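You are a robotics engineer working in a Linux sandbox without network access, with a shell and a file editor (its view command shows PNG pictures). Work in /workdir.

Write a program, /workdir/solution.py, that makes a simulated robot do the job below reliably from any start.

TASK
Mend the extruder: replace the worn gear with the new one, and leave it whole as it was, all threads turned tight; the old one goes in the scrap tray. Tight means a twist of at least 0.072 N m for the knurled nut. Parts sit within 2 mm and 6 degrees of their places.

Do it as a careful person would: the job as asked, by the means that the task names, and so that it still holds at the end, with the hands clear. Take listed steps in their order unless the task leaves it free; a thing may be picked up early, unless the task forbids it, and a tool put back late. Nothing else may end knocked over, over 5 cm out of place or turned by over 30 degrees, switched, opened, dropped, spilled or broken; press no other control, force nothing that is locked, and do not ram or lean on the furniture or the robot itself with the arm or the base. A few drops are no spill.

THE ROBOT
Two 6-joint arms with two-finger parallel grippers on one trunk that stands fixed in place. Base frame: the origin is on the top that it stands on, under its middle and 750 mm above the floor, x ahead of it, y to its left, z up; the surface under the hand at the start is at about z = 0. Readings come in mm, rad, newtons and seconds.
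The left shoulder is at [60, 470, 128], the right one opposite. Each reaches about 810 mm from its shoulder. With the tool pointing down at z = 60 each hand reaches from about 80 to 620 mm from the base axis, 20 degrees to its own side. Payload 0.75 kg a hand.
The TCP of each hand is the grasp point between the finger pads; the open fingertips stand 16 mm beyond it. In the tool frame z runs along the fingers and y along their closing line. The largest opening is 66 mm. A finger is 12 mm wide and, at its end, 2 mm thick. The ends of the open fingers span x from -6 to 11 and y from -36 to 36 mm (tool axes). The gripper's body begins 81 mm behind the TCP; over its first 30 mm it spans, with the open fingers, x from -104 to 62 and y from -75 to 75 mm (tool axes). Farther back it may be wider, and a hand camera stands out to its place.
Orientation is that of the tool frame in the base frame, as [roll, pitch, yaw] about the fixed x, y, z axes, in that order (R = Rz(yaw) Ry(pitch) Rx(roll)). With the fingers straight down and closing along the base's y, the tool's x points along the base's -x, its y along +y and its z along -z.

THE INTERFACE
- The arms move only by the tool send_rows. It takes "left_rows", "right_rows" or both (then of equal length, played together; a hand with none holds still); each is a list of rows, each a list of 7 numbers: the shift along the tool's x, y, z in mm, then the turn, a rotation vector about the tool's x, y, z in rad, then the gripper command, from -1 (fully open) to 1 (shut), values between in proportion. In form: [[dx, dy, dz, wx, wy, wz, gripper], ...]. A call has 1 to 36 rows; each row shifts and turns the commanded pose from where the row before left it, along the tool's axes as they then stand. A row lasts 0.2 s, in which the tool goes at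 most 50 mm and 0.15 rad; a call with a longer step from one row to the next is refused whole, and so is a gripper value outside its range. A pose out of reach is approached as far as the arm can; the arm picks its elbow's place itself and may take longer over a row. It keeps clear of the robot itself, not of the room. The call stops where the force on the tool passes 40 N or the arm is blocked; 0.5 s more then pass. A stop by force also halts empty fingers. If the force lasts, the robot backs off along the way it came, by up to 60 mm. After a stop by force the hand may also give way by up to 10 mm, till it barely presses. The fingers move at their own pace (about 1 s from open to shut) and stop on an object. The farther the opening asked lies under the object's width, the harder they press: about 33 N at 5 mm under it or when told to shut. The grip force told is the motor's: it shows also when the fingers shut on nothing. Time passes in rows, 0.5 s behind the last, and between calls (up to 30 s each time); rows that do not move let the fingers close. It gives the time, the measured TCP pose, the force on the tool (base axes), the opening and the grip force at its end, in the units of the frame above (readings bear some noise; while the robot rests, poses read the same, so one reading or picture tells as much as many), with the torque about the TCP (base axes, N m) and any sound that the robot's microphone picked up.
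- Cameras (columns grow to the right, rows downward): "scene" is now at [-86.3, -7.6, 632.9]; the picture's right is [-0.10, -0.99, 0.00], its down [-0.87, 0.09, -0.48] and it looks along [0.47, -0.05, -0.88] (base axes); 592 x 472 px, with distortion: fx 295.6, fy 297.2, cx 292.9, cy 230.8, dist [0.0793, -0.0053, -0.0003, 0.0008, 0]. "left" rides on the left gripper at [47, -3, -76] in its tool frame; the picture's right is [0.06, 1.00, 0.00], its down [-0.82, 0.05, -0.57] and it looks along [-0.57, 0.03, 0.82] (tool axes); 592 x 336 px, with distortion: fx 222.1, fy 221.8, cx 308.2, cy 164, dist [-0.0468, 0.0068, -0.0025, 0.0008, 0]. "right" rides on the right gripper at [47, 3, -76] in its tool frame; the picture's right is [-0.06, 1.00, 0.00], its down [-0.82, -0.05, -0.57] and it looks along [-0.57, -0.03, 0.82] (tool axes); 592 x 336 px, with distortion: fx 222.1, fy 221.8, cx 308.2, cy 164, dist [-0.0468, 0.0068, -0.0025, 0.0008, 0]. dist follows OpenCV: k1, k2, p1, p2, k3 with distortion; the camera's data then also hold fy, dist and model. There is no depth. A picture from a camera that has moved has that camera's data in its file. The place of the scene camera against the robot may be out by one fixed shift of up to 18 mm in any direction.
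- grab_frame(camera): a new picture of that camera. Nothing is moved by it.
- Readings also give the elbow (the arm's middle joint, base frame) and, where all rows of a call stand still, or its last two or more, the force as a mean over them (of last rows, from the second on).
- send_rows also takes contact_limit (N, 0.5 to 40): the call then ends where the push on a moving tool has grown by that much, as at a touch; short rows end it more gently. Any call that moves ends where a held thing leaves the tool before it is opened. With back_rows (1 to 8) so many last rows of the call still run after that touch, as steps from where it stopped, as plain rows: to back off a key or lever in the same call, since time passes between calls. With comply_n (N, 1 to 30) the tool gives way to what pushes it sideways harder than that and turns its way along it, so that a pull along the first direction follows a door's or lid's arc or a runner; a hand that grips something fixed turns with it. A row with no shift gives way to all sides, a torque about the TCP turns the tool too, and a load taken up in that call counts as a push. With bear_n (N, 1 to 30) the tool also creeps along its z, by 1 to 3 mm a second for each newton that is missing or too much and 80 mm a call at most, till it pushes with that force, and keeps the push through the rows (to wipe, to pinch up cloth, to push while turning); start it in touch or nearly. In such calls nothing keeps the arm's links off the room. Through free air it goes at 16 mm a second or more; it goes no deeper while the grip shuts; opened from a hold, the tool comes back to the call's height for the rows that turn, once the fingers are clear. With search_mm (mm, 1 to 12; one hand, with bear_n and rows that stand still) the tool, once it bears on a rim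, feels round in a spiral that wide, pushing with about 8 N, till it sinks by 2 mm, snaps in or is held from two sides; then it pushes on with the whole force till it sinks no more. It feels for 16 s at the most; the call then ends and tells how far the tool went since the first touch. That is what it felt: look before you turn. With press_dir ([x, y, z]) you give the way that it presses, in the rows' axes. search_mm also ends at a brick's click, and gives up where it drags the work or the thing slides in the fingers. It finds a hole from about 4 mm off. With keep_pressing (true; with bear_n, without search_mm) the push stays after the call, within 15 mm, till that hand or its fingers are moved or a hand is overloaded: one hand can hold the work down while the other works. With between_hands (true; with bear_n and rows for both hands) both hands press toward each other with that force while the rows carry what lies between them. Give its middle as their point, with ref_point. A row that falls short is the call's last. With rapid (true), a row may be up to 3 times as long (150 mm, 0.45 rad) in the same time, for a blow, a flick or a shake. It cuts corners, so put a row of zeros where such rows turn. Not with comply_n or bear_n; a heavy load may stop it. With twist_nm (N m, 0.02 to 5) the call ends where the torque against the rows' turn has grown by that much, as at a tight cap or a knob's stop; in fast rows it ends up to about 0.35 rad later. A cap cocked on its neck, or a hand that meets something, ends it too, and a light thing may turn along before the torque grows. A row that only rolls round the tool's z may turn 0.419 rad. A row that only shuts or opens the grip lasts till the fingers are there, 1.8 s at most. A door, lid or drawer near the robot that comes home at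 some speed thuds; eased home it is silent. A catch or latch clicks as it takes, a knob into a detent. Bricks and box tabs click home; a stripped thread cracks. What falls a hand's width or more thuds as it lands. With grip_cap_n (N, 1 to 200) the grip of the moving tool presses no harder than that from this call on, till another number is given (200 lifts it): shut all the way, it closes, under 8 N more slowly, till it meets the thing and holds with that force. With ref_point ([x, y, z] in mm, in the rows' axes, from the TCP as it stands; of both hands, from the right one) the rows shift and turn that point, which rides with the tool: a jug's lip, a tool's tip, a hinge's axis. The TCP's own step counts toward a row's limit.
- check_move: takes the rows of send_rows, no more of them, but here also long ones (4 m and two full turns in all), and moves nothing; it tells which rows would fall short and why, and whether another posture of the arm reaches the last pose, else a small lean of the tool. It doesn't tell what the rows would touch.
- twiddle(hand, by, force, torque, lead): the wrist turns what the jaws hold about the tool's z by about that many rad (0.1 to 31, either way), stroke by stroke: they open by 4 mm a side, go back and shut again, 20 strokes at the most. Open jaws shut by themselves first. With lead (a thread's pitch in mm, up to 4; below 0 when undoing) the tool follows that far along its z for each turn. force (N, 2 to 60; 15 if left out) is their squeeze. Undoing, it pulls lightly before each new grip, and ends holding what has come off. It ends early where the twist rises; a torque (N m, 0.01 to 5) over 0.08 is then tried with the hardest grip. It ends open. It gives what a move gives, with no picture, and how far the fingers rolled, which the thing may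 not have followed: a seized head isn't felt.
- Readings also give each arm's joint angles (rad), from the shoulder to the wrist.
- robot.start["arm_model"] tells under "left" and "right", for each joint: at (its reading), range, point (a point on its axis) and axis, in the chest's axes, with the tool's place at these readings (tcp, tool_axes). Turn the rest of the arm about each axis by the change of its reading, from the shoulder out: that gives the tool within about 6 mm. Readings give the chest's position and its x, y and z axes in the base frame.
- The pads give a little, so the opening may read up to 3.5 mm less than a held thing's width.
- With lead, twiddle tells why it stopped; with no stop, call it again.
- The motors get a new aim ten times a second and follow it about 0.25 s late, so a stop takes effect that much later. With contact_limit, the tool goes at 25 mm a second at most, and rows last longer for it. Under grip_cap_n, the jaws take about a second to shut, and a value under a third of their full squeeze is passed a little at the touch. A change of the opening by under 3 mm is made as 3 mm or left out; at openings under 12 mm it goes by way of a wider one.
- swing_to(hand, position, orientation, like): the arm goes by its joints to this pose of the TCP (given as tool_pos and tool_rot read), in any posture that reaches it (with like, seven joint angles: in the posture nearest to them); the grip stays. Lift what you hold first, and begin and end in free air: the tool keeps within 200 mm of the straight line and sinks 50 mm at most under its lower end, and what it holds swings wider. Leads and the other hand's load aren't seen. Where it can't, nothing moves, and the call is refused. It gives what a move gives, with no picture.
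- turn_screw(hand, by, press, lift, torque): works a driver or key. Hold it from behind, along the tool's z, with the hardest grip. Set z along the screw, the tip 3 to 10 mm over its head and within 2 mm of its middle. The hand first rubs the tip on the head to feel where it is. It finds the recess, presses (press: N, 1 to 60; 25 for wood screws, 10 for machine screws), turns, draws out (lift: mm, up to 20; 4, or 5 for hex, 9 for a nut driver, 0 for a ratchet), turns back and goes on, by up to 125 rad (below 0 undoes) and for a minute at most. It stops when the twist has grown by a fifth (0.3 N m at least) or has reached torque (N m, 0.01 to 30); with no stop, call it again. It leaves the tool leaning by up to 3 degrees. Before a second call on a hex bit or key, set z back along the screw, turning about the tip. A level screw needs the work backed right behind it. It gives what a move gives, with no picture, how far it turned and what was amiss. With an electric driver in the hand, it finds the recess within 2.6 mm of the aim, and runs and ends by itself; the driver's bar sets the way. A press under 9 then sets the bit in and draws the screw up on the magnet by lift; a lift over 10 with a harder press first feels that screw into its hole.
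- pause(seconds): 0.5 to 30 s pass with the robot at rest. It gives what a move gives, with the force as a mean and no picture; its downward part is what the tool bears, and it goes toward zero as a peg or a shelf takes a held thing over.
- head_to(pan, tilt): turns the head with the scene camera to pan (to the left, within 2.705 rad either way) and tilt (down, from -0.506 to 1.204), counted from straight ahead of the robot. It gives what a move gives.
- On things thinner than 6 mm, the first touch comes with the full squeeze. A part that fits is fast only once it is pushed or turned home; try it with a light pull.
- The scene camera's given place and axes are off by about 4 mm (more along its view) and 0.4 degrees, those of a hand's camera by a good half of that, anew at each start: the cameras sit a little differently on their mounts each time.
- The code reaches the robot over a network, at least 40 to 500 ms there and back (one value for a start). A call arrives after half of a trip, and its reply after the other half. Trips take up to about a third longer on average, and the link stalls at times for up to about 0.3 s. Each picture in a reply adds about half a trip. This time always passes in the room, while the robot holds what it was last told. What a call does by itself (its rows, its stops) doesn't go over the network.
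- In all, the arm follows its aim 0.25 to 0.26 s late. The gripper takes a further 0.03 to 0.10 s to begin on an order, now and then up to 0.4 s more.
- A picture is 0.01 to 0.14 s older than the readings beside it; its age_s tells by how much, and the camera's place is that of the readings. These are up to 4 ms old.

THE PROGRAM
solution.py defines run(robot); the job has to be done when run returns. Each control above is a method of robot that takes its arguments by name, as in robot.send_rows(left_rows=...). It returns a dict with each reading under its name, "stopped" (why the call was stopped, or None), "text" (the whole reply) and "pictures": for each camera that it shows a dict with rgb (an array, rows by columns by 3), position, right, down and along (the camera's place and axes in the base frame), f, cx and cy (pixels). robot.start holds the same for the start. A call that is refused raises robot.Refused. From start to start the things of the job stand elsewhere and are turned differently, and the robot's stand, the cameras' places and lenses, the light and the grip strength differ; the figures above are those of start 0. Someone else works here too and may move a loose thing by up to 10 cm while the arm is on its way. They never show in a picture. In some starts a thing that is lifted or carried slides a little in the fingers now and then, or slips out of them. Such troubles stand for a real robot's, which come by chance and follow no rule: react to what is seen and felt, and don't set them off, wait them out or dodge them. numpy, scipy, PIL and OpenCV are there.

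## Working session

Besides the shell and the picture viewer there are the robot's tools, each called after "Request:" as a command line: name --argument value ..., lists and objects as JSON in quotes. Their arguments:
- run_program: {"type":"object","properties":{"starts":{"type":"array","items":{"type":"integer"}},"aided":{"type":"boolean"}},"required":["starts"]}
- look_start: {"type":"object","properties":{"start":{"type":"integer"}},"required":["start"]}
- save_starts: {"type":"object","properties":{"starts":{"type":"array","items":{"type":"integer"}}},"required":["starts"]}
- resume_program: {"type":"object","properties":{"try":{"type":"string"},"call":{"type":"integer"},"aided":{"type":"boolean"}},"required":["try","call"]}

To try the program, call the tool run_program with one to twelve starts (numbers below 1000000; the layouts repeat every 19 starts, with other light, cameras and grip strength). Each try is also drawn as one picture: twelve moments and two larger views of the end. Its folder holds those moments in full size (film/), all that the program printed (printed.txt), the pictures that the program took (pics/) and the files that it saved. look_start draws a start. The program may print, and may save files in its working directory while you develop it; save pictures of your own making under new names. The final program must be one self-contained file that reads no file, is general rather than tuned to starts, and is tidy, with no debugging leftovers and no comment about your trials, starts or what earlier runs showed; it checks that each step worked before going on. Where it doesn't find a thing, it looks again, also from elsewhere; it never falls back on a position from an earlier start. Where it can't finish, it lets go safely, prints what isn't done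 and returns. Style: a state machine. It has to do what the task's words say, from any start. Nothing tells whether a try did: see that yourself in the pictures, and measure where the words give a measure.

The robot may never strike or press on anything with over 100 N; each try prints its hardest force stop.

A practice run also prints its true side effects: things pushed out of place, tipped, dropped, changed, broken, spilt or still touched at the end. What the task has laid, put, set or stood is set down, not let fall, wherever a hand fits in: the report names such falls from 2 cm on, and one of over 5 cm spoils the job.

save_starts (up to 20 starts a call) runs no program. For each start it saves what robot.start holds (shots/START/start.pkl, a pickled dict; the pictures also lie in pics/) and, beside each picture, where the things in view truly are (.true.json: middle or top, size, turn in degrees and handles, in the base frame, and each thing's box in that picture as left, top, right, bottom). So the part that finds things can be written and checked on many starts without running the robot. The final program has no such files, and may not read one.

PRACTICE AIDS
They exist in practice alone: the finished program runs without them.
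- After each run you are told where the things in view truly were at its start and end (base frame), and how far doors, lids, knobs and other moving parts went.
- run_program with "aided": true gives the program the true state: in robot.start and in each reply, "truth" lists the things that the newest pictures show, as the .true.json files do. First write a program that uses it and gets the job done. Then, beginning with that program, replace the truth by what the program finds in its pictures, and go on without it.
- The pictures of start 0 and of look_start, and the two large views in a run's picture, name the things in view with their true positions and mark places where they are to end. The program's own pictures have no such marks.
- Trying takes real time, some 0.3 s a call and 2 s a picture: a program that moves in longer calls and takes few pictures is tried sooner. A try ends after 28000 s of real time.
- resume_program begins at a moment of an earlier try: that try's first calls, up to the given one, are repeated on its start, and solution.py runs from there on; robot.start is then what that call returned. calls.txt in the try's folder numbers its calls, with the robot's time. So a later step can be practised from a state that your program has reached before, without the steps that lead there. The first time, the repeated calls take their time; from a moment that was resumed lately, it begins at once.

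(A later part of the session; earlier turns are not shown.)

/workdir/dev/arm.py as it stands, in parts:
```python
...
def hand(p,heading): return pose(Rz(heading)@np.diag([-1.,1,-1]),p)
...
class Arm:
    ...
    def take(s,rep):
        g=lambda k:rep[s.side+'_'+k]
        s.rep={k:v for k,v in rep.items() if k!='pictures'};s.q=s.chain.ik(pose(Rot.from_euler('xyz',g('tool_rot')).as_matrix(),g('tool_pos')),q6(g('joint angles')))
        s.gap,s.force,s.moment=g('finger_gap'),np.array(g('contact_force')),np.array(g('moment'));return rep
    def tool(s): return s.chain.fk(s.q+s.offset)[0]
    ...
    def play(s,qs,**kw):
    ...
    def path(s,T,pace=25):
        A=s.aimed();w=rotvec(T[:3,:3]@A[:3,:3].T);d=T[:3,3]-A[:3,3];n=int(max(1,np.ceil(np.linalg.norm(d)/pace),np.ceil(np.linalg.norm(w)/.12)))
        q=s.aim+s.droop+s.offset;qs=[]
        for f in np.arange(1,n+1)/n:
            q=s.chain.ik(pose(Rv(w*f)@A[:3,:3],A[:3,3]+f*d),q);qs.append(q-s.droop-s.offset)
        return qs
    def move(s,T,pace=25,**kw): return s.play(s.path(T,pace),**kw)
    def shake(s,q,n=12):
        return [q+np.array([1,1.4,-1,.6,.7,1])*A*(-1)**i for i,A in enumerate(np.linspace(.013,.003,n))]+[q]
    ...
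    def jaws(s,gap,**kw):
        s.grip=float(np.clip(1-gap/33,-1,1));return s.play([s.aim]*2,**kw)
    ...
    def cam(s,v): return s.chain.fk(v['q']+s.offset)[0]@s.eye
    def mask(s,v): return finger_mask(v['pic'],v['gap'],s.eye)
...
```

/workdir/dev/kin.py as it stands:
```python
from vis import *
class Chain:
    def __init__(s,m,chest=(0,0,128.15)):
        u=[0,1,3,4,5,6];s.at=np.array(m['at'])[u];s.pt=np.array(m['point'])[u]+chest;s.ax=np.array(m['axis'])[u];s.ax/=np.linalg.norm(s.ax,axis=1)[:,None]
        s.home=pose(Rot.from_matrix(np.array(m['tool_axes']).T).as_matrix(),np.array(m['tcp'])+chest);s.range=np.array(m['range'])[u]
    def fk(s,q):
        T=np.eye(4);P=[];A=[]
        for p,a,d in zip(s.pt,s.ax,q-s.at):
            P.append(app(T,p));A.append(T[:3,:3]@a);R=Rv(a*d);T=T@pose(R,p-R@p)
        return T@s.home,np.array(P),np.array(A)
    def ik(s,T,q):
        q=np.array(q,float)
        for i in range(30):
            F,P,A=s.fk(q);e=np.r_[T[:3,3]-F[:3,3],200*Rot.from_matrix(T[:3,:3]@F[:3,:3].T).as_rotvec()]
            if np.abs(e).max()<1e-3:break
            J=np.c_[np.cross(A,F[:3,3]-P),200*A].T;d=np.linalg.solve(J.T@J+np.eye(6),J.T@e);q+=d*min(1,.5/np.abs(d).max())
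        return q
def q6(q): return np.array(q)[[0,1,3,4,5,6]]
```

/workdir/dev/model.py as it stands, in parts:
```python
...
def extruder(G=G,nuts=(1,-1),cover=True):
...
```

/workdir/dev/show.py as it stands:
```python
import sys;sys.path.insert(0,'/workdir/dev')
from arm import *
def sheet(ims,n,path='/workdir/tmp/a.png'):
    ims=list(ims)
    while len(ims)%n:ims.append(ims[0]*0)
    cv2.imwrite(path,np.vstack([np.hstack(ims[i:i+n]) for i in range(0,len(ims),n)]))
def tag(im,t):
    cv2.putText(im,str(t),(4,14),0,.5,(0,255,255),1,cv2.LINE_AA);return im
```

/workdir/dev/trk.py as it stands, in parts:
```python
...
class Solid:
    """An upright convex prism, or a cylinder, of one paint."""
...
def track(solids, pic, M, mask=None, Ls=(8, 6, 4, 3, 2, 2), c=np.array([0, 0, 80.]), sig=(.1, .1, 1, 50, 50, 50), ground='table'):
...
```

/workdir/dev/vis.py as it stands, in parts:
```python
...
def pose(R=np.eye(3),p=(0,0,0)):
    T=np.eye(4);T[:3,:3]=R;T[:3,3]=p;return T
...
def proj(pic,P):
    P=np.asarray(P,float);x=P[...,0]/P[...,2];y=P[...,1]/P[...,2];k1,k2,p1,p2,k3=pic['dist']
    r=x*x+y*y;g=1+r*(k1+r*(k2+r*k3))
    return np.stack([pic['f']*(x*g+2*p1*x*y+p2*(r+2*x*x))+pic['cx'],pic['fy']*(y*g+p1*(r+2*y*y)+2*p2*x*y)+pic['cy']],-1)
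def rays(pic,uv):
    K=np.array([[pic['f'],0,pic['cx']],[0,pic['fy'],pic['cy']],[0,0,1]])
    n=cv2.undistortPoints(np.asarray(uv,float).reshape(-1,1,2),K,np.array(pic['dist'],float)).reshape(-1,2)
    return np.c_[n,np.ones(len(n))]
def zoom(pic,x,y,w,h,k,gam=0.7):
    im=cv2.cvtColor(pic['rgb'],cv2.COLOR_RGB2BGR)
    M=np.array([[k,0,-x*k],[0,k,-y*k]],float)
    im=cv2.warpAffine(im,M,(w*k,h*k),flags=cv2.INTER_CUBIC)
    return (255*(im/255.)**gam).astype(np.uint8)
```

View /workdir/tmp/a.png

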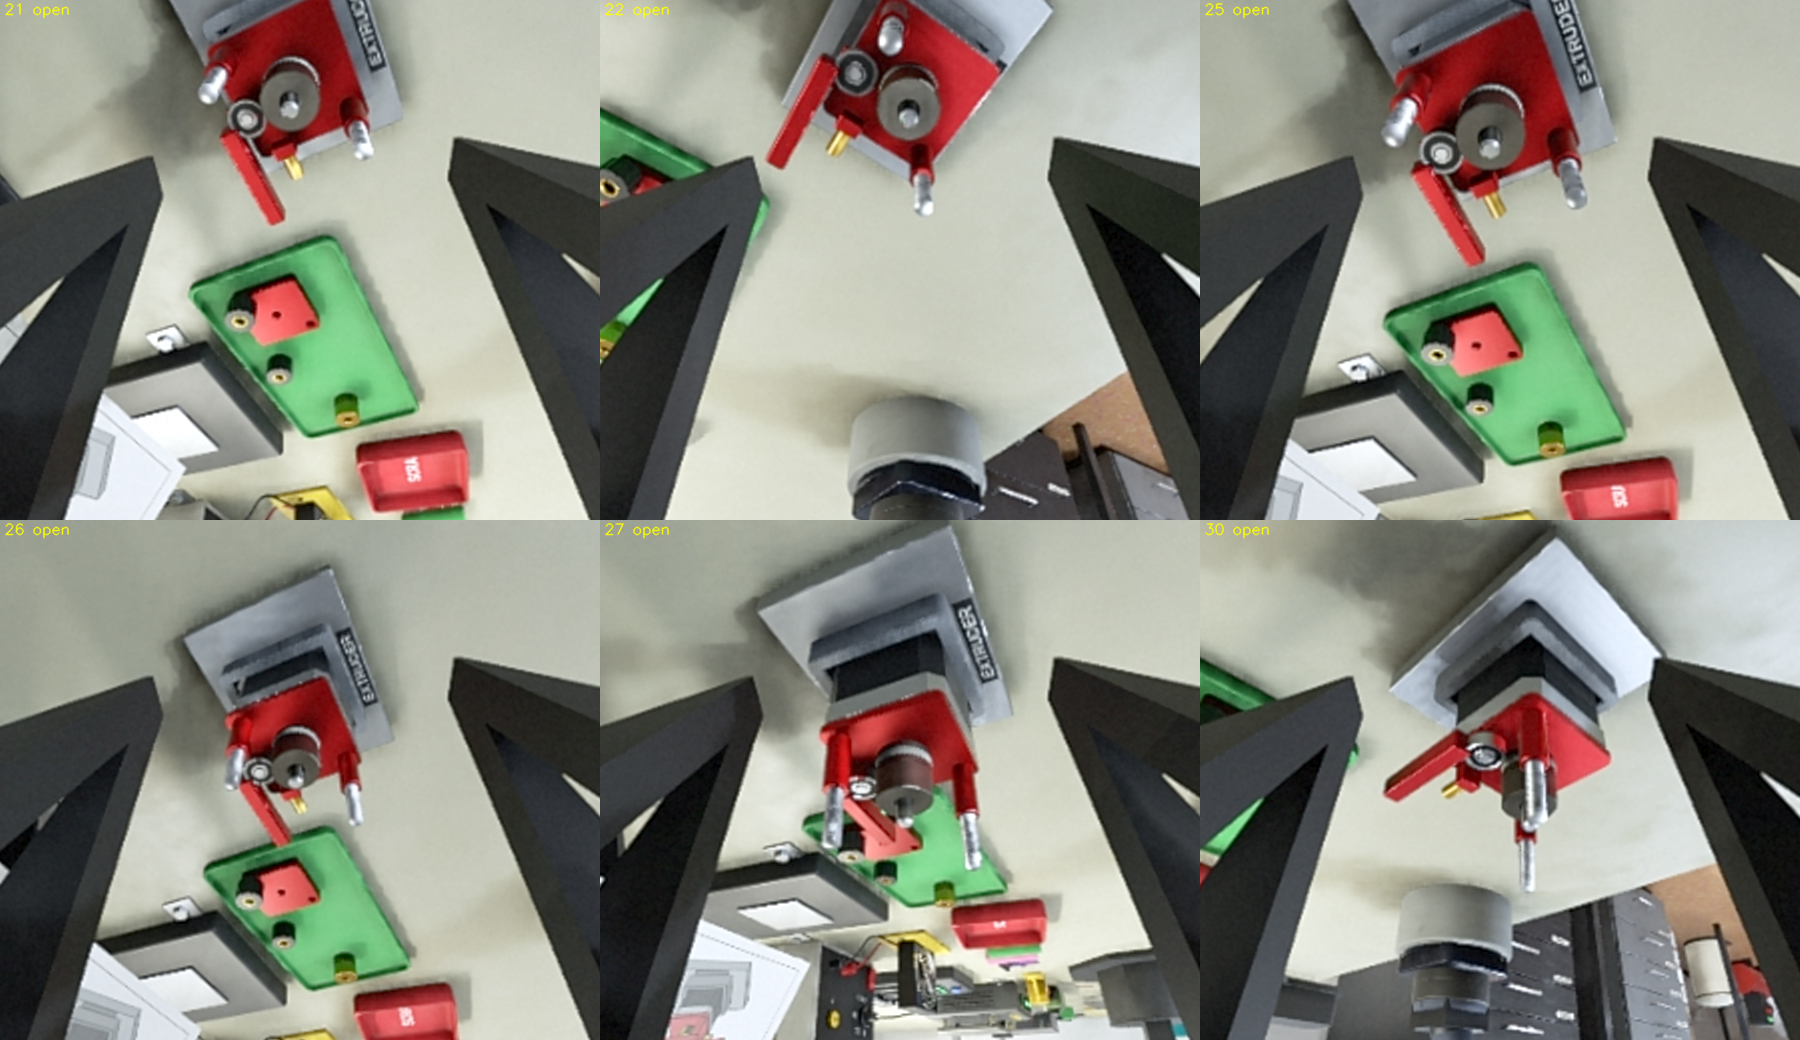

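```bash
cd /workdir; export OMP_NUM_THREADS=1; cat > tmp/v.py <<'E'
import sys;sys.path.insert(0,'/workdir/dev')
from show import *
D=pickle.load(open('runs/009_start0/log.pkl','rb'));L=D['log'];a=D['arm']
ims=[]
for i in (21,22,23,24,25,27):
    v=L[i];uv=proj(v['pic'],app(inv(a.cam(v)),app(v['E'],[0,0,72])));x,y=np.int32(uv)-30
    ims.append(tag(zoom(v['pic'],x,y,60,60,7),i))
for i in (32,33,34,35,36):
    v=L[i];uv=proj(v['pic'],app(inv(a.cam(v)),app(D['TR'],[-55,0,12])));x,y=np.int32(uv)-42
    ims.append(tag(zoom(v['pic'],x,y,84,84,5),i))
sheet(ims,4)
print(L[34]['truth'])
E
python3 tmp/v.py
```

```text
[{'name': 'extruder', 'centre': [166.0, -228.0, 46.0], 'size': [90.0, 70.0, 91.0], 'yaw': -89.0, 'tilt': 0, 'foot_top_z': [0.0, 91.0]}, {'name': 'extruder cover', 'centre': [233.0, -96.0, 9.0], 'size': [42.0, 42.0, 9.0], 'yaw': -89.0, 'tilt': 0, 'foot_top_z': [4.0, 13.0]}, {'name': 'new gear', 'centre': [226.0, 12.0, 13.0], 'size': [18.0, 18.0, 18.0], 'yaw': -88.0, 'tilt': 0, 'foot_top_z': [4.0, 22.0]}, {'name': 'knurled nut', 'centre': [254.0, -47.0, 11.0], 'size': [18.0, 18.0, 14.0], 'yaw': 135.0, 'tilt': 0, 'foot_top_z': [4.0, 18.0]}, {'name': 'knurled nut', 'centre': [248.0, -112.0, 20.0], 'size': [18.0, 18.0, 14.0], 'yaw': -66.0, 'tilt': 0, 'foot_top_z': [13.0, 27.0]}, {'name': 'scrap', 'top': [205.0, 134.0, 4.0], 'size': [94.0, 84.0], 'yaw': -99.0}, {'name': 'spares tray', 'centre': [228.0, -43.0, 5.0], 'size': [180.0, 96.0, 9.0], 'yaw': -88.0, 'tilt': 0, 'foot_top_z': [0.0, 9.0]}, {'name': 'scrap tray', 'centre': [205.0, 134.0, 10.0], 'size': [100.0, 90.0, 20.0], 'yaw': -99.0, 'tilt': 0, 'foot_top_z': [0.0, 20.0]}, {'name': 'test fan', 'centre': [319.0, 190.0, 42.0], 'moves': 'turns', 'axis': [-1.0, 0.0, 0.0], 'pivot': [327.0, 190.0, 42.0], 'now': 0.0, 'shut_open':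 [0.0, 360.0]}, {'name': 'bench power supply output button', 'centre': [405.0, 148.0, 85.0], 'handles': [[402.0, 148.0, 85.0]], 'moves': 'slides', 'axis': [1.0, 0.0, 0.0], 'now': -0.0, 'shut_open': [0.0, 3.0]}, {'name': 'battery cell', 'centre': [210.0, 240.0, 9.0], 'size': [65.0, 18.0, 17.0], 'yaw': 0.0, 'tilt': 0, 'foot_top_z': [0.0, 17.0]}, {'name': 'cell charger test button', 'centre': [330.0, 390.0, 25.0], 'handles': [[330.0, 390.0, 28.0]], 'moves': 'slides', 'axis': [0.0, 0.0, -1.0], 'now': -0.0, 'shut_open': [0.0, 3.0]}, {'name': 'insert press knob', 'centre': [416.0, -20.0, 230.0], 'handles': [[360.0, -20.0, 284.0]], 'moves': 'slides', 'axis': [0.0, 0.0, -1.0], 'now': -0.0, 'shut_open': [0.0, 75.0]}, {'name': 'cell charger', 'centre': [400.0, 390.0, 17.0], 'size': [120.0, 170.0, 34.0], 'yaw': -90.0, 'tilt': 0, 'foot_top_z': [0.0, 34.0]}, {'name': 'battery cell', 'centre': [220.0, 275.0, 9.0], 'size': [65.0, 18.0, 17.0], 'yaw': 0.0, 'tilt': 0, 'foot_top_z': [0.0, 17.0]}, {'name': 'bench power supply volts dial', 'centre': [399.0, 222.0, 75.0], 'handles': [[394.0, 222.0, 75.0]], 'moves': 'turns', 'axis': [1.0, 0.0, 0.0], 'pivot': [408.0, 222.0, 75.0], 'now': 0.0, 'shut_open': [0.0, 180.0]}]
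```

View /workdir/tmp/a.png

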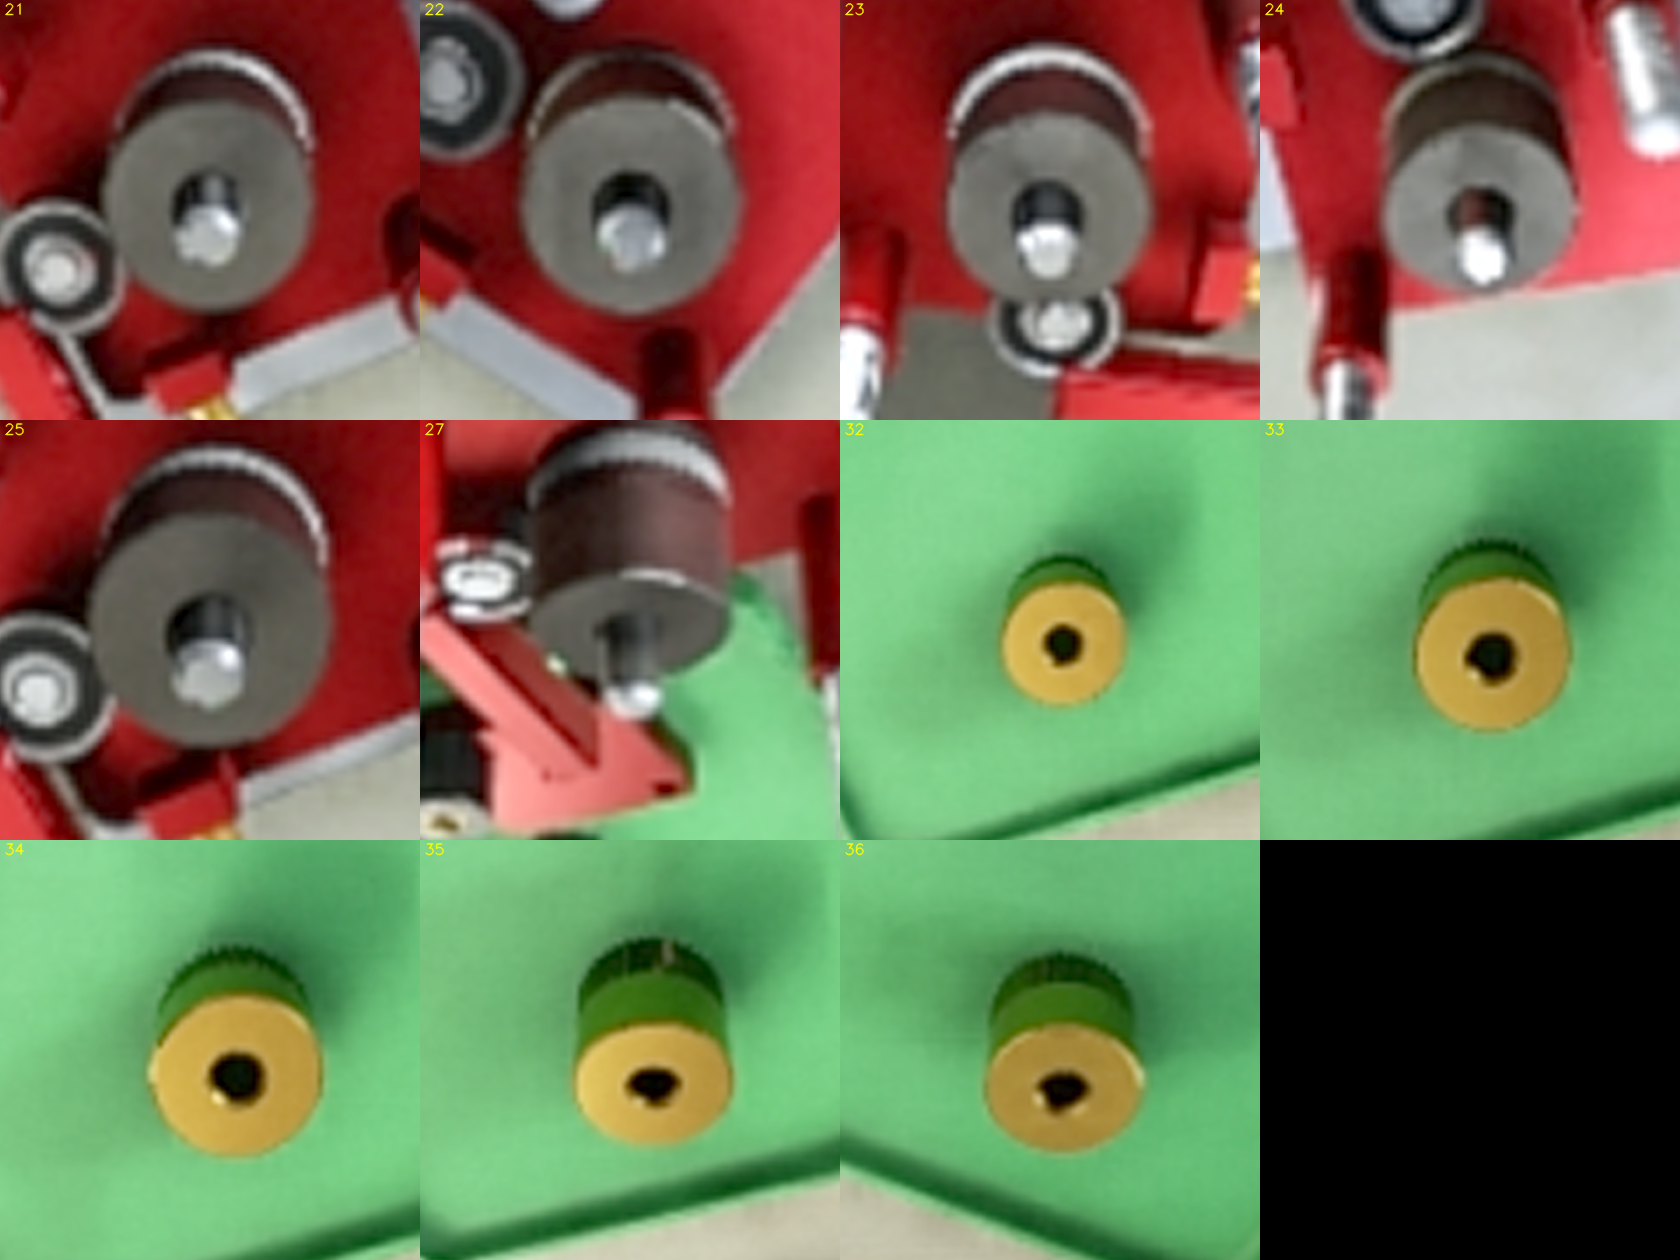

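```bash
cd /workdir; export OMP_NUM_THREADS=1; cat > tmp/v.py <<'E'
import json,glob
for s in range(19):
    T={}
    for f in sorted(glob.glob(f'shots/{s}/pics/*.true.json')):
        J=json.load(open(f));J=J if isinstance(J,list) else J.get('things',J)
        for t in J:T.setdefault(t['name'],t)
    g=lambda n:(T[n].get('centre',T[n].get('top'))[:2],T[n].get('yaw')) if n in T else None
    print(s,'ex',g('extruder'),'worn',g('worn gear') and g('worn gear')[1],'cov',g('extruder cover') and g('extruder cover')[1],'new',g('new gear'),'tray',g('spares tray'),'scrap',g('scrap'))
E
python3 tmp/v.py; tail -30 runs/009_start0/printed.txt; ls runs/009_start0
```

```text
0 ex ([163.0, -225.0], -91.0) worn None cov -91.0 new ([226.0, 12.0], -88.0) tray None scrap ([205.0, 134.0], -99.0)
1 ex ([201.0, -206.0], -53.0) worn None cov -53.0 new ([211.0, 49.0], -80.0) tray None scrap ([214.0, 175.0], -76.0)
2 ex ([178.0, -190.0], -140.0) worn None cov -140.0 new ([188.0, 47.0], -83.0) tray None scrap ([207.0, 167.0], -88.0)
3 ex ([251.0, -205.0], -88.0) worn -88.0 cov -88.0 new ([210.0, 122.0], -82.0) tray ([218.0, 68.0], -82.0) scrap ([206.0, 264.0], -73.0)
4 ex ([48.0, -234.0], -87.0) worn None cov -87.0 new ([201.0, 40.0], -103.0) tray None scrap ([233.0, 211.0], -88.0)
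5 ex ([210.0, -201.0], -134.0) worn None cov -134.0 new ([227.0, 23.0], -97.0) tray None scrap ([232.0, 138.0], -90.0)
6 ex ([95.0, -159.0], -140.0) worn None cov -140.0 new ([234.0, 55.0], -95.0) tray ([229.0, 0.0], -95.0) scrap ([181.0, 197.0], -109.0)
7 ex ([146.0, -182.0], -36.0) worn None cov -36.0 new ([210.0, 41.0], -102.0) tray None scrap ([223.0, 176.0], -85.0)
8 ex ([197.0, -156.0], -123.0) worn None cov -123.0 new ([228.0, 132.0], -85.0) tray ([233.0, 77.0], -85.0) scrap ([199.0, 257.0], -59.0)
9 ex ([83.0, -139.0], -95.0) worn None cov -95.0 new ([202.0, 48.0], -92.0) tray None scrap ([221.0, 174.0], -69.0)
10 ex ([201.0, -214.0], -81.0) worn None cov -81.0 new ([211.0, 63.0], -79.0) tray None scrap ([210.0, 229.0], -98.0)
11 ex ([149.0, -182.0], -64.0) worn None cov -64.0 new ([221.0, 47.0], -88.0) tray None scrap ([187.0, 200.0], -100.0)
12 ex ([213.0, -246.0], -101.0) worn None cov -101.0 new ([227.0, 34.0], -120.0) tray None scrap ([204.0, 192.0], -59.0)
13 ex ([73.0, -197.0], -86.0) worn None cov -86.0 new ([209.0, 26.0], -98.0) tray None scrap ([236.0, 191.0], -101.0)
14 ex ([160.0, -192.0], -142.0) worn None cov -142.0 new ([198.0, 60.0], -90.0) tray None scrap ([202.0, 206.0], -103.0)
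15 ex ([235.0, -186.0], -93.0) worn None cov -93.0 new ([223.0, 41.0], -91.0) tray None scrap ([195.0, 192.0], -88.0)
16 ex ([190.0, -201.0], -139.0) worn None cov -139.0 new ([227.0, 46.0], -86.0) tray None scrap ([207.0, 175.0], -79.0)
17 ex ([129.0, -244.0], -142.0) worn None cov -142.0 new ([210.0, -11.0], -88.0) tray None scrap ([226.0, 137.0], -107.0)
18 ex ([130.0, -176.0], -102.0) worn None cov -102.0 new ([203.0, 55.0], -94.0) tray None scrap ([198.0, 183.0], -72.0)
pull 335 [ 17.18  17.61 110.23] gap 16.3 24.2 F [ 2.3  0.7 -2.1] M [ 0.05 -0.06 -0.05] 
turn 19 342 [ 17.1   18.06 109.85] gap 16.3 23.7 F [-0.8 -2.5  3.1] M [-0.02  0.   -0.07] 
pull 343 [ 17.52  17.82 110.33] gap 16.3 23.8 F [-0.2  0.4 -2.2] M [ 0.04 -0.05 -0.03] 
settle 1 [ 0.13 -1.32 -3.04] [-0.46  0.06  0.28]
  down 5 10.860343482032114 [ 0.5 -0.4  2.1]
  down 1 7.146878524751976 [0.8 1.3 1.5]
  down -2 3.947188263779772 [0.  1.  1.6]
  down -4 0.42412919271095717 [ 0.1 -0.3  1.1]
[('extruder cover', [166.0, -228.0, 77.0], -89.0, 0), ('knurled nut', [254.0, -47.0, 11.0], 135.0, 0), ('knurled nut', [182.0, -243.0, 94.0], -74.0, 0)]
sight cover 0.85 [ 2.01  2.47 -0.46] [0.19 0.18 2.21]
sight cover 0.93 [ 0.21 -0.07  0.69] [-0.3   0.18  0.1 ]
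sight cover 0.96 [-0.34 -0.11 -0.1 ] [-0.22 -0.24  0.21]
sight cover 0.89 [-0.05 -0.28 -0.68] [-0.7  -0.01  0.04]
sight cover 0.89 [0.39 0.29 0.37] [ 0.11  0.18 -0.51]
settle 3 [ 0.03 -0.22 -0.92] [-0.23  0.04  0.06]
cover 407 [ 0.12  0.73 89.94] gap 41.6 22.0 F [ 0.7 -1.4 -0.2] M [-0.04  0.01  0.05] 
lift 409 [ 1.33  0.13 91.04] gap 41.3 22.4 F [ 1.9  1.9 -2.1] M [0.03 0.   0.06] 
lift 410 [ 1.49  0.07 95.6 ] gap 41.3 22.3 F [ 3.   2.5 -3.6] M [ 0.05 -0.03  0.01] 
lift 411 [ 1.33  0.32 99.43] gap 41.3 22.5 F [ 1.5  1.4 -3.8] M [ 0.06 -0.11 -0.02] 
lift 412 [  1.77   0.3  102.85] gap 41.3 22.2 F [ 2.3  1.8 -3.7] M [ 0.08 -0.04 -0.01] 
lift 413 [  2.48  -0.37 106.74] gap 41.3 22.5 F [ 1.6 -0.1 -3.7] M [ 0.01 -0.05  0.  ] 
lift 414 [  3.57  -1.5  112.56] gap 41.3 22.4 F [ 0.7  0.5 -2.4] M [ 0.03  0.01 -0.01] 
[('extruder', [166.0, -228.0, 46.0], -89.0, 0), ('extruder cover', [164.0, -231.0, 101.0], -89.0, 0)]
settle 2 [-0.82 -0.87 -2.49] [-0.1   0.18  0.08]
  down 5 12.864807978932777 [0.3 1.  1.1]
  down 1 8.472986856371637 [ 0.9 -0.7  0.5]
  down -2 5.576357756271069 [1.  0.5 1.6]
  down -4 3.566737171143348 [0.6 0.6 1. ]
[('extruder cover', [233.0, -96.0, 9.0], -89.0, 0), ('knurled nut', [254.0, -47.0, 11.0], 135.0, 0), ('knurled nut', [248.0, -112.0, 20.0], -66.0, 0)]
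[('extruder', [166.0, -228.0, 46.0], -89.0, 0), ('extruder cover', [233.0, -96.0, 9.0], -89.0, 0), ('worn gear', [166.0, -228.0, 63.0], -89.0, 0)]
calls.txt
film
film.png
log.pkl
pics
printed.txt
solution.py
```

```bash
cd /workdir; export OMP_NUM_THREADS=1; cat dev/geo.py; cat > tmp/v.py <<'E'
import sys;sys.path.insert(0,'/workdir/dev')
from show import *
D=pickle.load(open('runs/009_start0/log.pkl','rb'));L=D['log'];a=D['arm']
def rect(pic,M,c,half,k):
    g=np.linspace(-half,half,int(2*half*k));X,Y=np.meshgrid(g,-g);P=np.stack([X+c[0],Y+c[1],0*X+c[2]],-1)
    uv=proj(pic,app(M,P)).astype(np.float32);return cv2.remap(cv2.cvtColor(pic['rgb'],cv2.COLOR_RGB2BGR),uv[...,0],uv[...,1],cv2.INTER_CUBIC)
S=extruder(nuts=(),cover=False)+[Solid('grey',54,72,disc=(0,0,9),name='gear')]+[Solid('steel',73.5,88,disc=(k*15.5,k*15.5,2.5)) for k in(1,-1)]
ims=[];ims2=[]
for i in (21,22,23,24,25,26,27,29):
    v=L[i];M,sc=track(S,v['pic'],inv(a.cam(v))@v['E'],a.mask(v),(6,4,3,2,2));v['M']=M;print(i,sc)
    ims.append(tag(rect(v['pic'],M,(0,0,79),10,11),i))
    ims2.append(tag(rect(v['pic'],M,(0,0,72),10,11),i))
ims3=[]
for i in (32,33,34,35,36,34,34,34):
    v=L[i];C=a.cam(v);rgb=v['pic']['rgb'].astype(int);m=(rgb[...,0]-rgb[...,2]>70)&(rgb[...,0]>rgb[...,1])
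    n,lab,st,cen=cv2.connectedComponentsWithStats(m.astype(np.uint8));k=1+st[1:,4].argmax();d=C[:3,:3]@rays(v['pic'],cen[k])[0];p=C[:3,3]+d*(22-C[2,3])/d[2];print(i,p)
    ims3.append(tag(rect(v['pic'],inv(C)@pose(Rz(np.radians(-90)),p),(0,0,0),10,11),i))
sheet(ims+ims2+ims3,8)
E
python3 tmp/v.py
```

```text
from model import *
def geo_ba(frames,G,keys,iters=3,L=2,prior=3.0,quiet=False):
    """frames: dict(pic,M,build(G)->solids,mask,ground)"""
    for it in range(iters):
        H=np.eye(len(keys))/prior**2;g=np.zeros(len(keys));allr=[]
        for f in frames:
            S=f['build'](G);pic=f['pic'];c=f.get('c',np.array([0,0,80.]));gr=f.get('ground','table')
            f['M'],f['sc']=track(S,pic,f['M'],f['mask'],Ls=(L,),c=c,ground=gr,sig=f.get('sig',(.1,.1,1,50,50,50)));M=f['M']
            if f['sc']<.55:continue
            C=contours(S,pic,M,f['mask'],gr);q,w=find_edges(pic,C['uv'],C['nv'],C['tint'],L);eye=inv(M)[:3,3]
            res=lambda M,P:((proj(pic,app(M,P))-q)*C['nv']).sum(1)
            r=res(M,C['P']);W=w*C['wt']/(1+(r/(L/5))**2)/.3**2;allr.append(r[w>0])
            Jp=np.array([(res(step(M,d,c),C['P'])-r)/d.sum() for d in np.diag([1e-4]*3+[1e-2]*3)]).T
            Jg=[]
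            for k in keys:
                g2=dict(G);g2[k]+=.01;P=np.vstack([a.edges(eye,b)[0] for a,b in zip(f['build'](g2),S)])[C['idx']];Jg.append((res(M,P)-r)/.01)
            Jg=np.array(Jg).T;A=Jp.T@(W[:,None]*Jp)+np.diag(np.array(f.get('sig',(.1,.1,1,50,50,50)),float)**-2);B=Jp.T@(W[:,None]*Jg)
            H+=Jg.T@(W[:,None]*Jg)-B.T@np.linalg.solve(A,B);g+=Jg.T@(W*r)-B.T@np.linalg.solve(A,Jp.T@(W*r));pic.pop('ch',0)
        d=-np.linalg.solve(H,g)*1.3
        for k,v in zip(keys,d):G[k]+=float(v)
    sd=np.sqrt(np.diag(np.linalg.inv(H)))
    if not quiet:print(', '.join(f"{k}={G[k]:.2f}"+(f"(~{s:.1f})" if s>.1 else '') for k,s in zip(keys,sd)),'| med',np.median(np.abs(np.concatenate(allr))).round(3),len(allr),len(frames))
21 0.7694805194805194
22 0.8366533864541833
23 0.7424242424242424
24 0.8469387755102041
25 0.7575757575757576
26 0.8044280442804428
27 0.7881619937694704
29 0.8620689655172413
32 [232.22 112.48  22.  ]
33 [233.75 110.65  22.  ]
34 [233.81 108.4   22.  ]
35 [226.93 101.32  22.  ]
36 [236.81 104.54  22.  ]
34 [233.81 108.4   22.  ]
34 [233.81 108.4   22.  ]
34 [233.81 108.4   22.  ]
```

View /workdir/tmp/a.png

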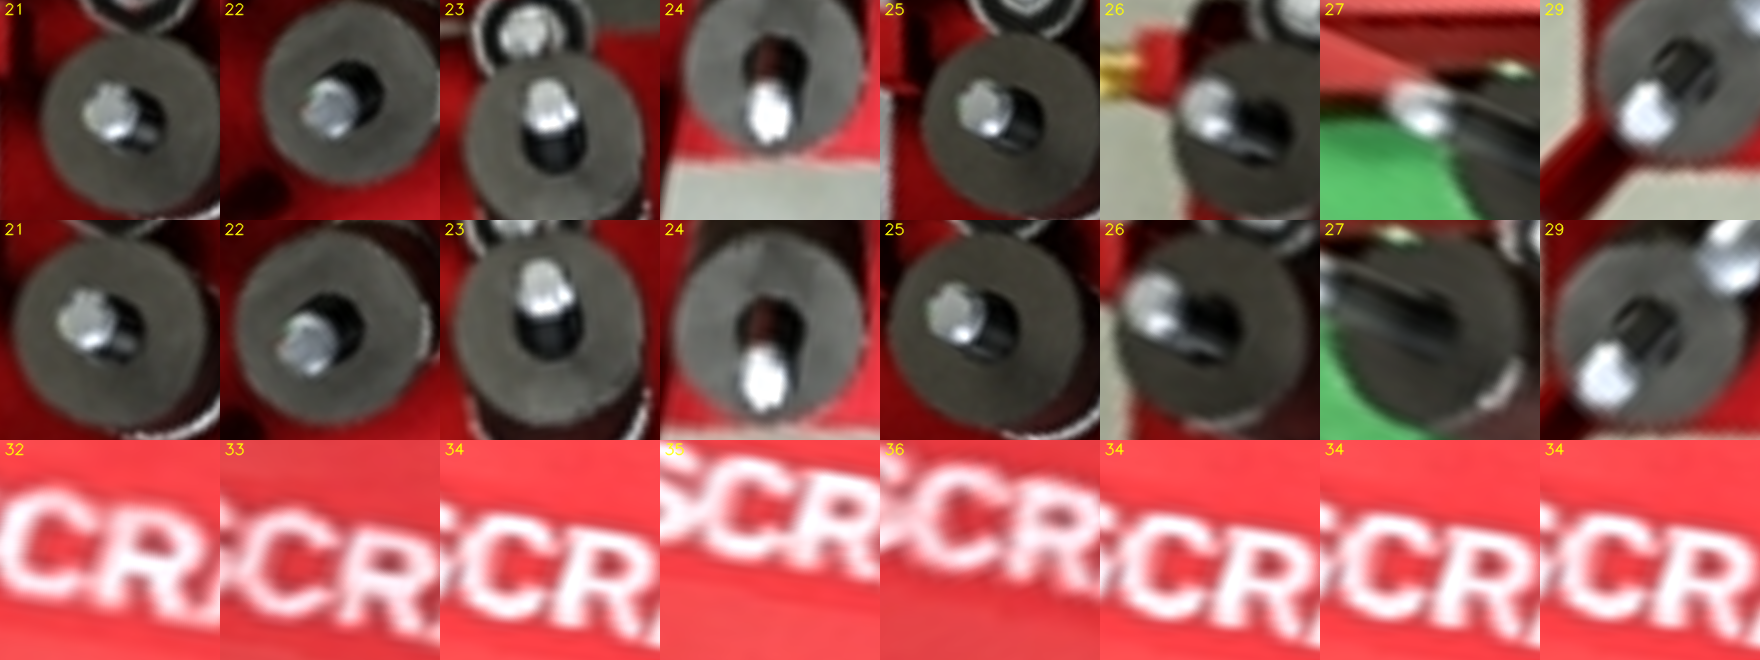

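```bash
cd /workdir; export OMP_NUM_THREADS=1; cat >> dev/show.py <<'E'
def rect(pic,M,c,half,k):
    g=np.linspace(-half,half,int(2*half*k));X,Y=np.meshgrid(g,-g);P=np.stack([X+c[0],Y+c[1],0*X+c[2]],-1)
    uv=proj(pic,app(M,P)).astype(np.float32);return cv2.remap(cv2.cvtColor(pic['rgb'],cv2.COLOR_RGB2BGR),uv[...,0],uv[...,1],cv2.INTER_CUBIC)
E
cat > tmp/v.py <<'E'
import sys;sys.path.insert(0,'/workdir/dev')
from show import *
D=pickle.load(open('runs/009_start0/log.pkl','rb'));L=D['log'];a=D['arm']
ims3=[]
for i in (32,33,34,35,36):
    v=L[i];C=a.cam(v);rgb=v['pic']['rgb'].astype(int);m=(rgb[...,1]-rgb[...,2]>50)&(rgb[...,0]>rgb[...,1]);m[200:]=0
    n,lab,st,cen=cv2.connectedComponentsWithStats(m.astype(np.uint8));k=1+st[1:,4].argmax();d=C[:3,:3]@rays(v['pic'],cen[k])[0];p=C[:3,3]+d*(22-C[2,3])/d[2];print(i,p)
    ims3.append(tag(rect(v['pic'],inv(C)@pose(Rz(np.radians(-90)),p),(0,0,0),10,17),i))
sheet(ims3,5)
E
python3 tmp/v.py
```

```text
32 [247.19   2.97  22.  ]
33 [246.96   3.68  22.  ]
34 [246.89   3.5   22.  ]
35 [246.77   3.27  22.  ]
36 [247.84   3.27  22.  ]
```

View /workdir/tmp/a.png

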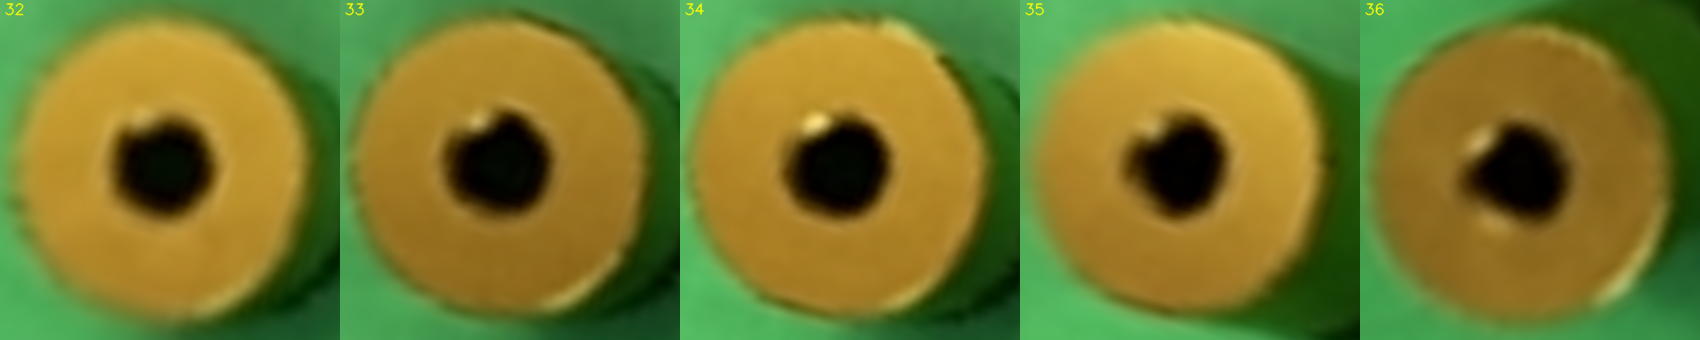

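```bash
cd /workdir; ls runs/009_start0/film; python3 -c "
import pickle
s=pickle.load(open('shots/0/start.pkl','rb'));import numpy as np
m=s['arm_model']['right']
for k,v in m.items():print(k,v)
print([k for k in s])
"
```

```text
00_0s.png
01_24s.png
02_54s.png
03_79s.png
04_105s.png
05_132s.png
06_170s.png
07_217s.png
08_274s.png
09_342s.png
10_424s.png
11_510s.png
at [0.05236, -0.26372, 0.0, 1.73538, 0.0007, 1.68738, 0.05009]
range [[-3.05433, 3.05433], [-1.81514, 1.22173], [0.0, 0.0], [0.03491, 3.10669], [-3.05433, 3.05433], [-1.8326, 2.19911], [-3.05433, 3.05433]]
point [[60.0, -470.0, -48.0], [60.0, -470.0, 0.0], [60.0, -470.0, 0.0], [39.3, -471.1, 305.2], [238.1, -460.7, 325.0], [337.4, -455.5, 334.9], [335.6, -455.5, 230.2]]
axis [[0.0, 0.0, 1.0], [-0.0523, 0.9986, 0.0], [0.0, 0.0, 0.0], [-0.0523, 0.9986, 0.0], [0.9937, 0.0521, 0.099], [-0.0524, 0.9986, 0.0007], [-0.0174, -0.0003, -0.9999]]
slides [False, False, False, False, False, False, False]
tcp [334.1, -455.5, 135.2]
tool_axes [[-0.9999, -0.0016, 0.0166], [-0.0016, 1.0, -0.0002], [-0.0166, -0.0003, -0.9999]]
['stopped', 'text', 'time', 'left_tool_pos', 'left_tool_rot', 'left_contact_force', 'left_moment', 'left_finger_gap', 'left_finger_force', 'left_joint angles', 'left_elbow', 'right_tool_pos', 'right_tool_rot', 'right_contact_force', 'right_moment', 'right_finger_gap', 'right_finger_force', 'right_joint angles', 'right_elbow', 'chest position', 'chest axes', 'head pan, tilt', 'pictures', 'arm_model']
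```

View /workdir/runs/009_start0/film.png

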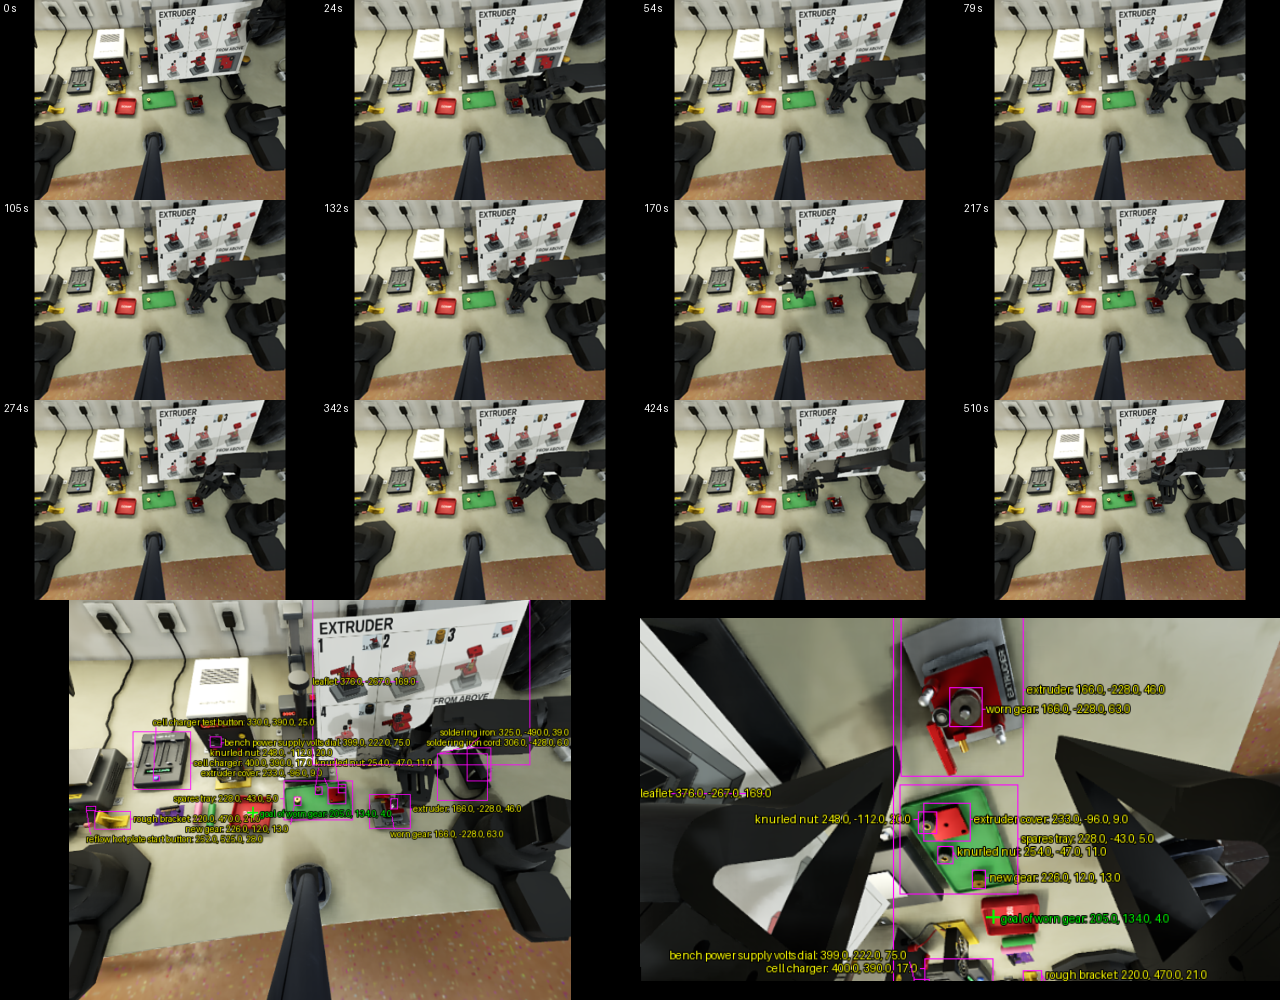

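```bash
cd /workdir; cat > solution.py <<'E'
import sys;sys.path.insert(0,'/workdir/dev')
from arm import *
def run(robot):
    a=Arm(robot,'right');p=a.tool()[:3,3];a.move(hand([p[0]-70,p[1],p[2]],0));a.move(hand([200,-330,240],.8));a.move(hand([130,-200,260],np.pi/2))
    out=[]
    def shot():
        a.take(robot.pause(seconds=.5));r=robot.grab_frame(camera='scene');out.append((a.tool(),a.gap,r['pictures']['scene']))
    T=hand([90,-110,400],np.pi/2)@pose(Rv([0,-1.3,0]));a.move(T);shot()
    a.move(T@pose(Rz(np.pi/2)));shot();a.jaws(20);shot();a.move(T@pose(Rz(-np.pi/2)));shot();a.move(T);shot()
    a.move(hand([160,-220,150],1.2))
    rec=[]
    q0=a.aim.copy();a.play(a.shake(q0))
    for d in list(np.arange(0,26,2))+list(np.arange(24,-26,-2))+list(np.arange(-24,2,2)):
        a.play([q0+d*.001*np.array([1,1,-1,1,1,1])]);rec.append((a.aim.copy(),a.q.copy(),a.force,a.moment))
    pickle.dump((out,rec),open('log.pkl','wb'))
E
```

```text
(no output)
```

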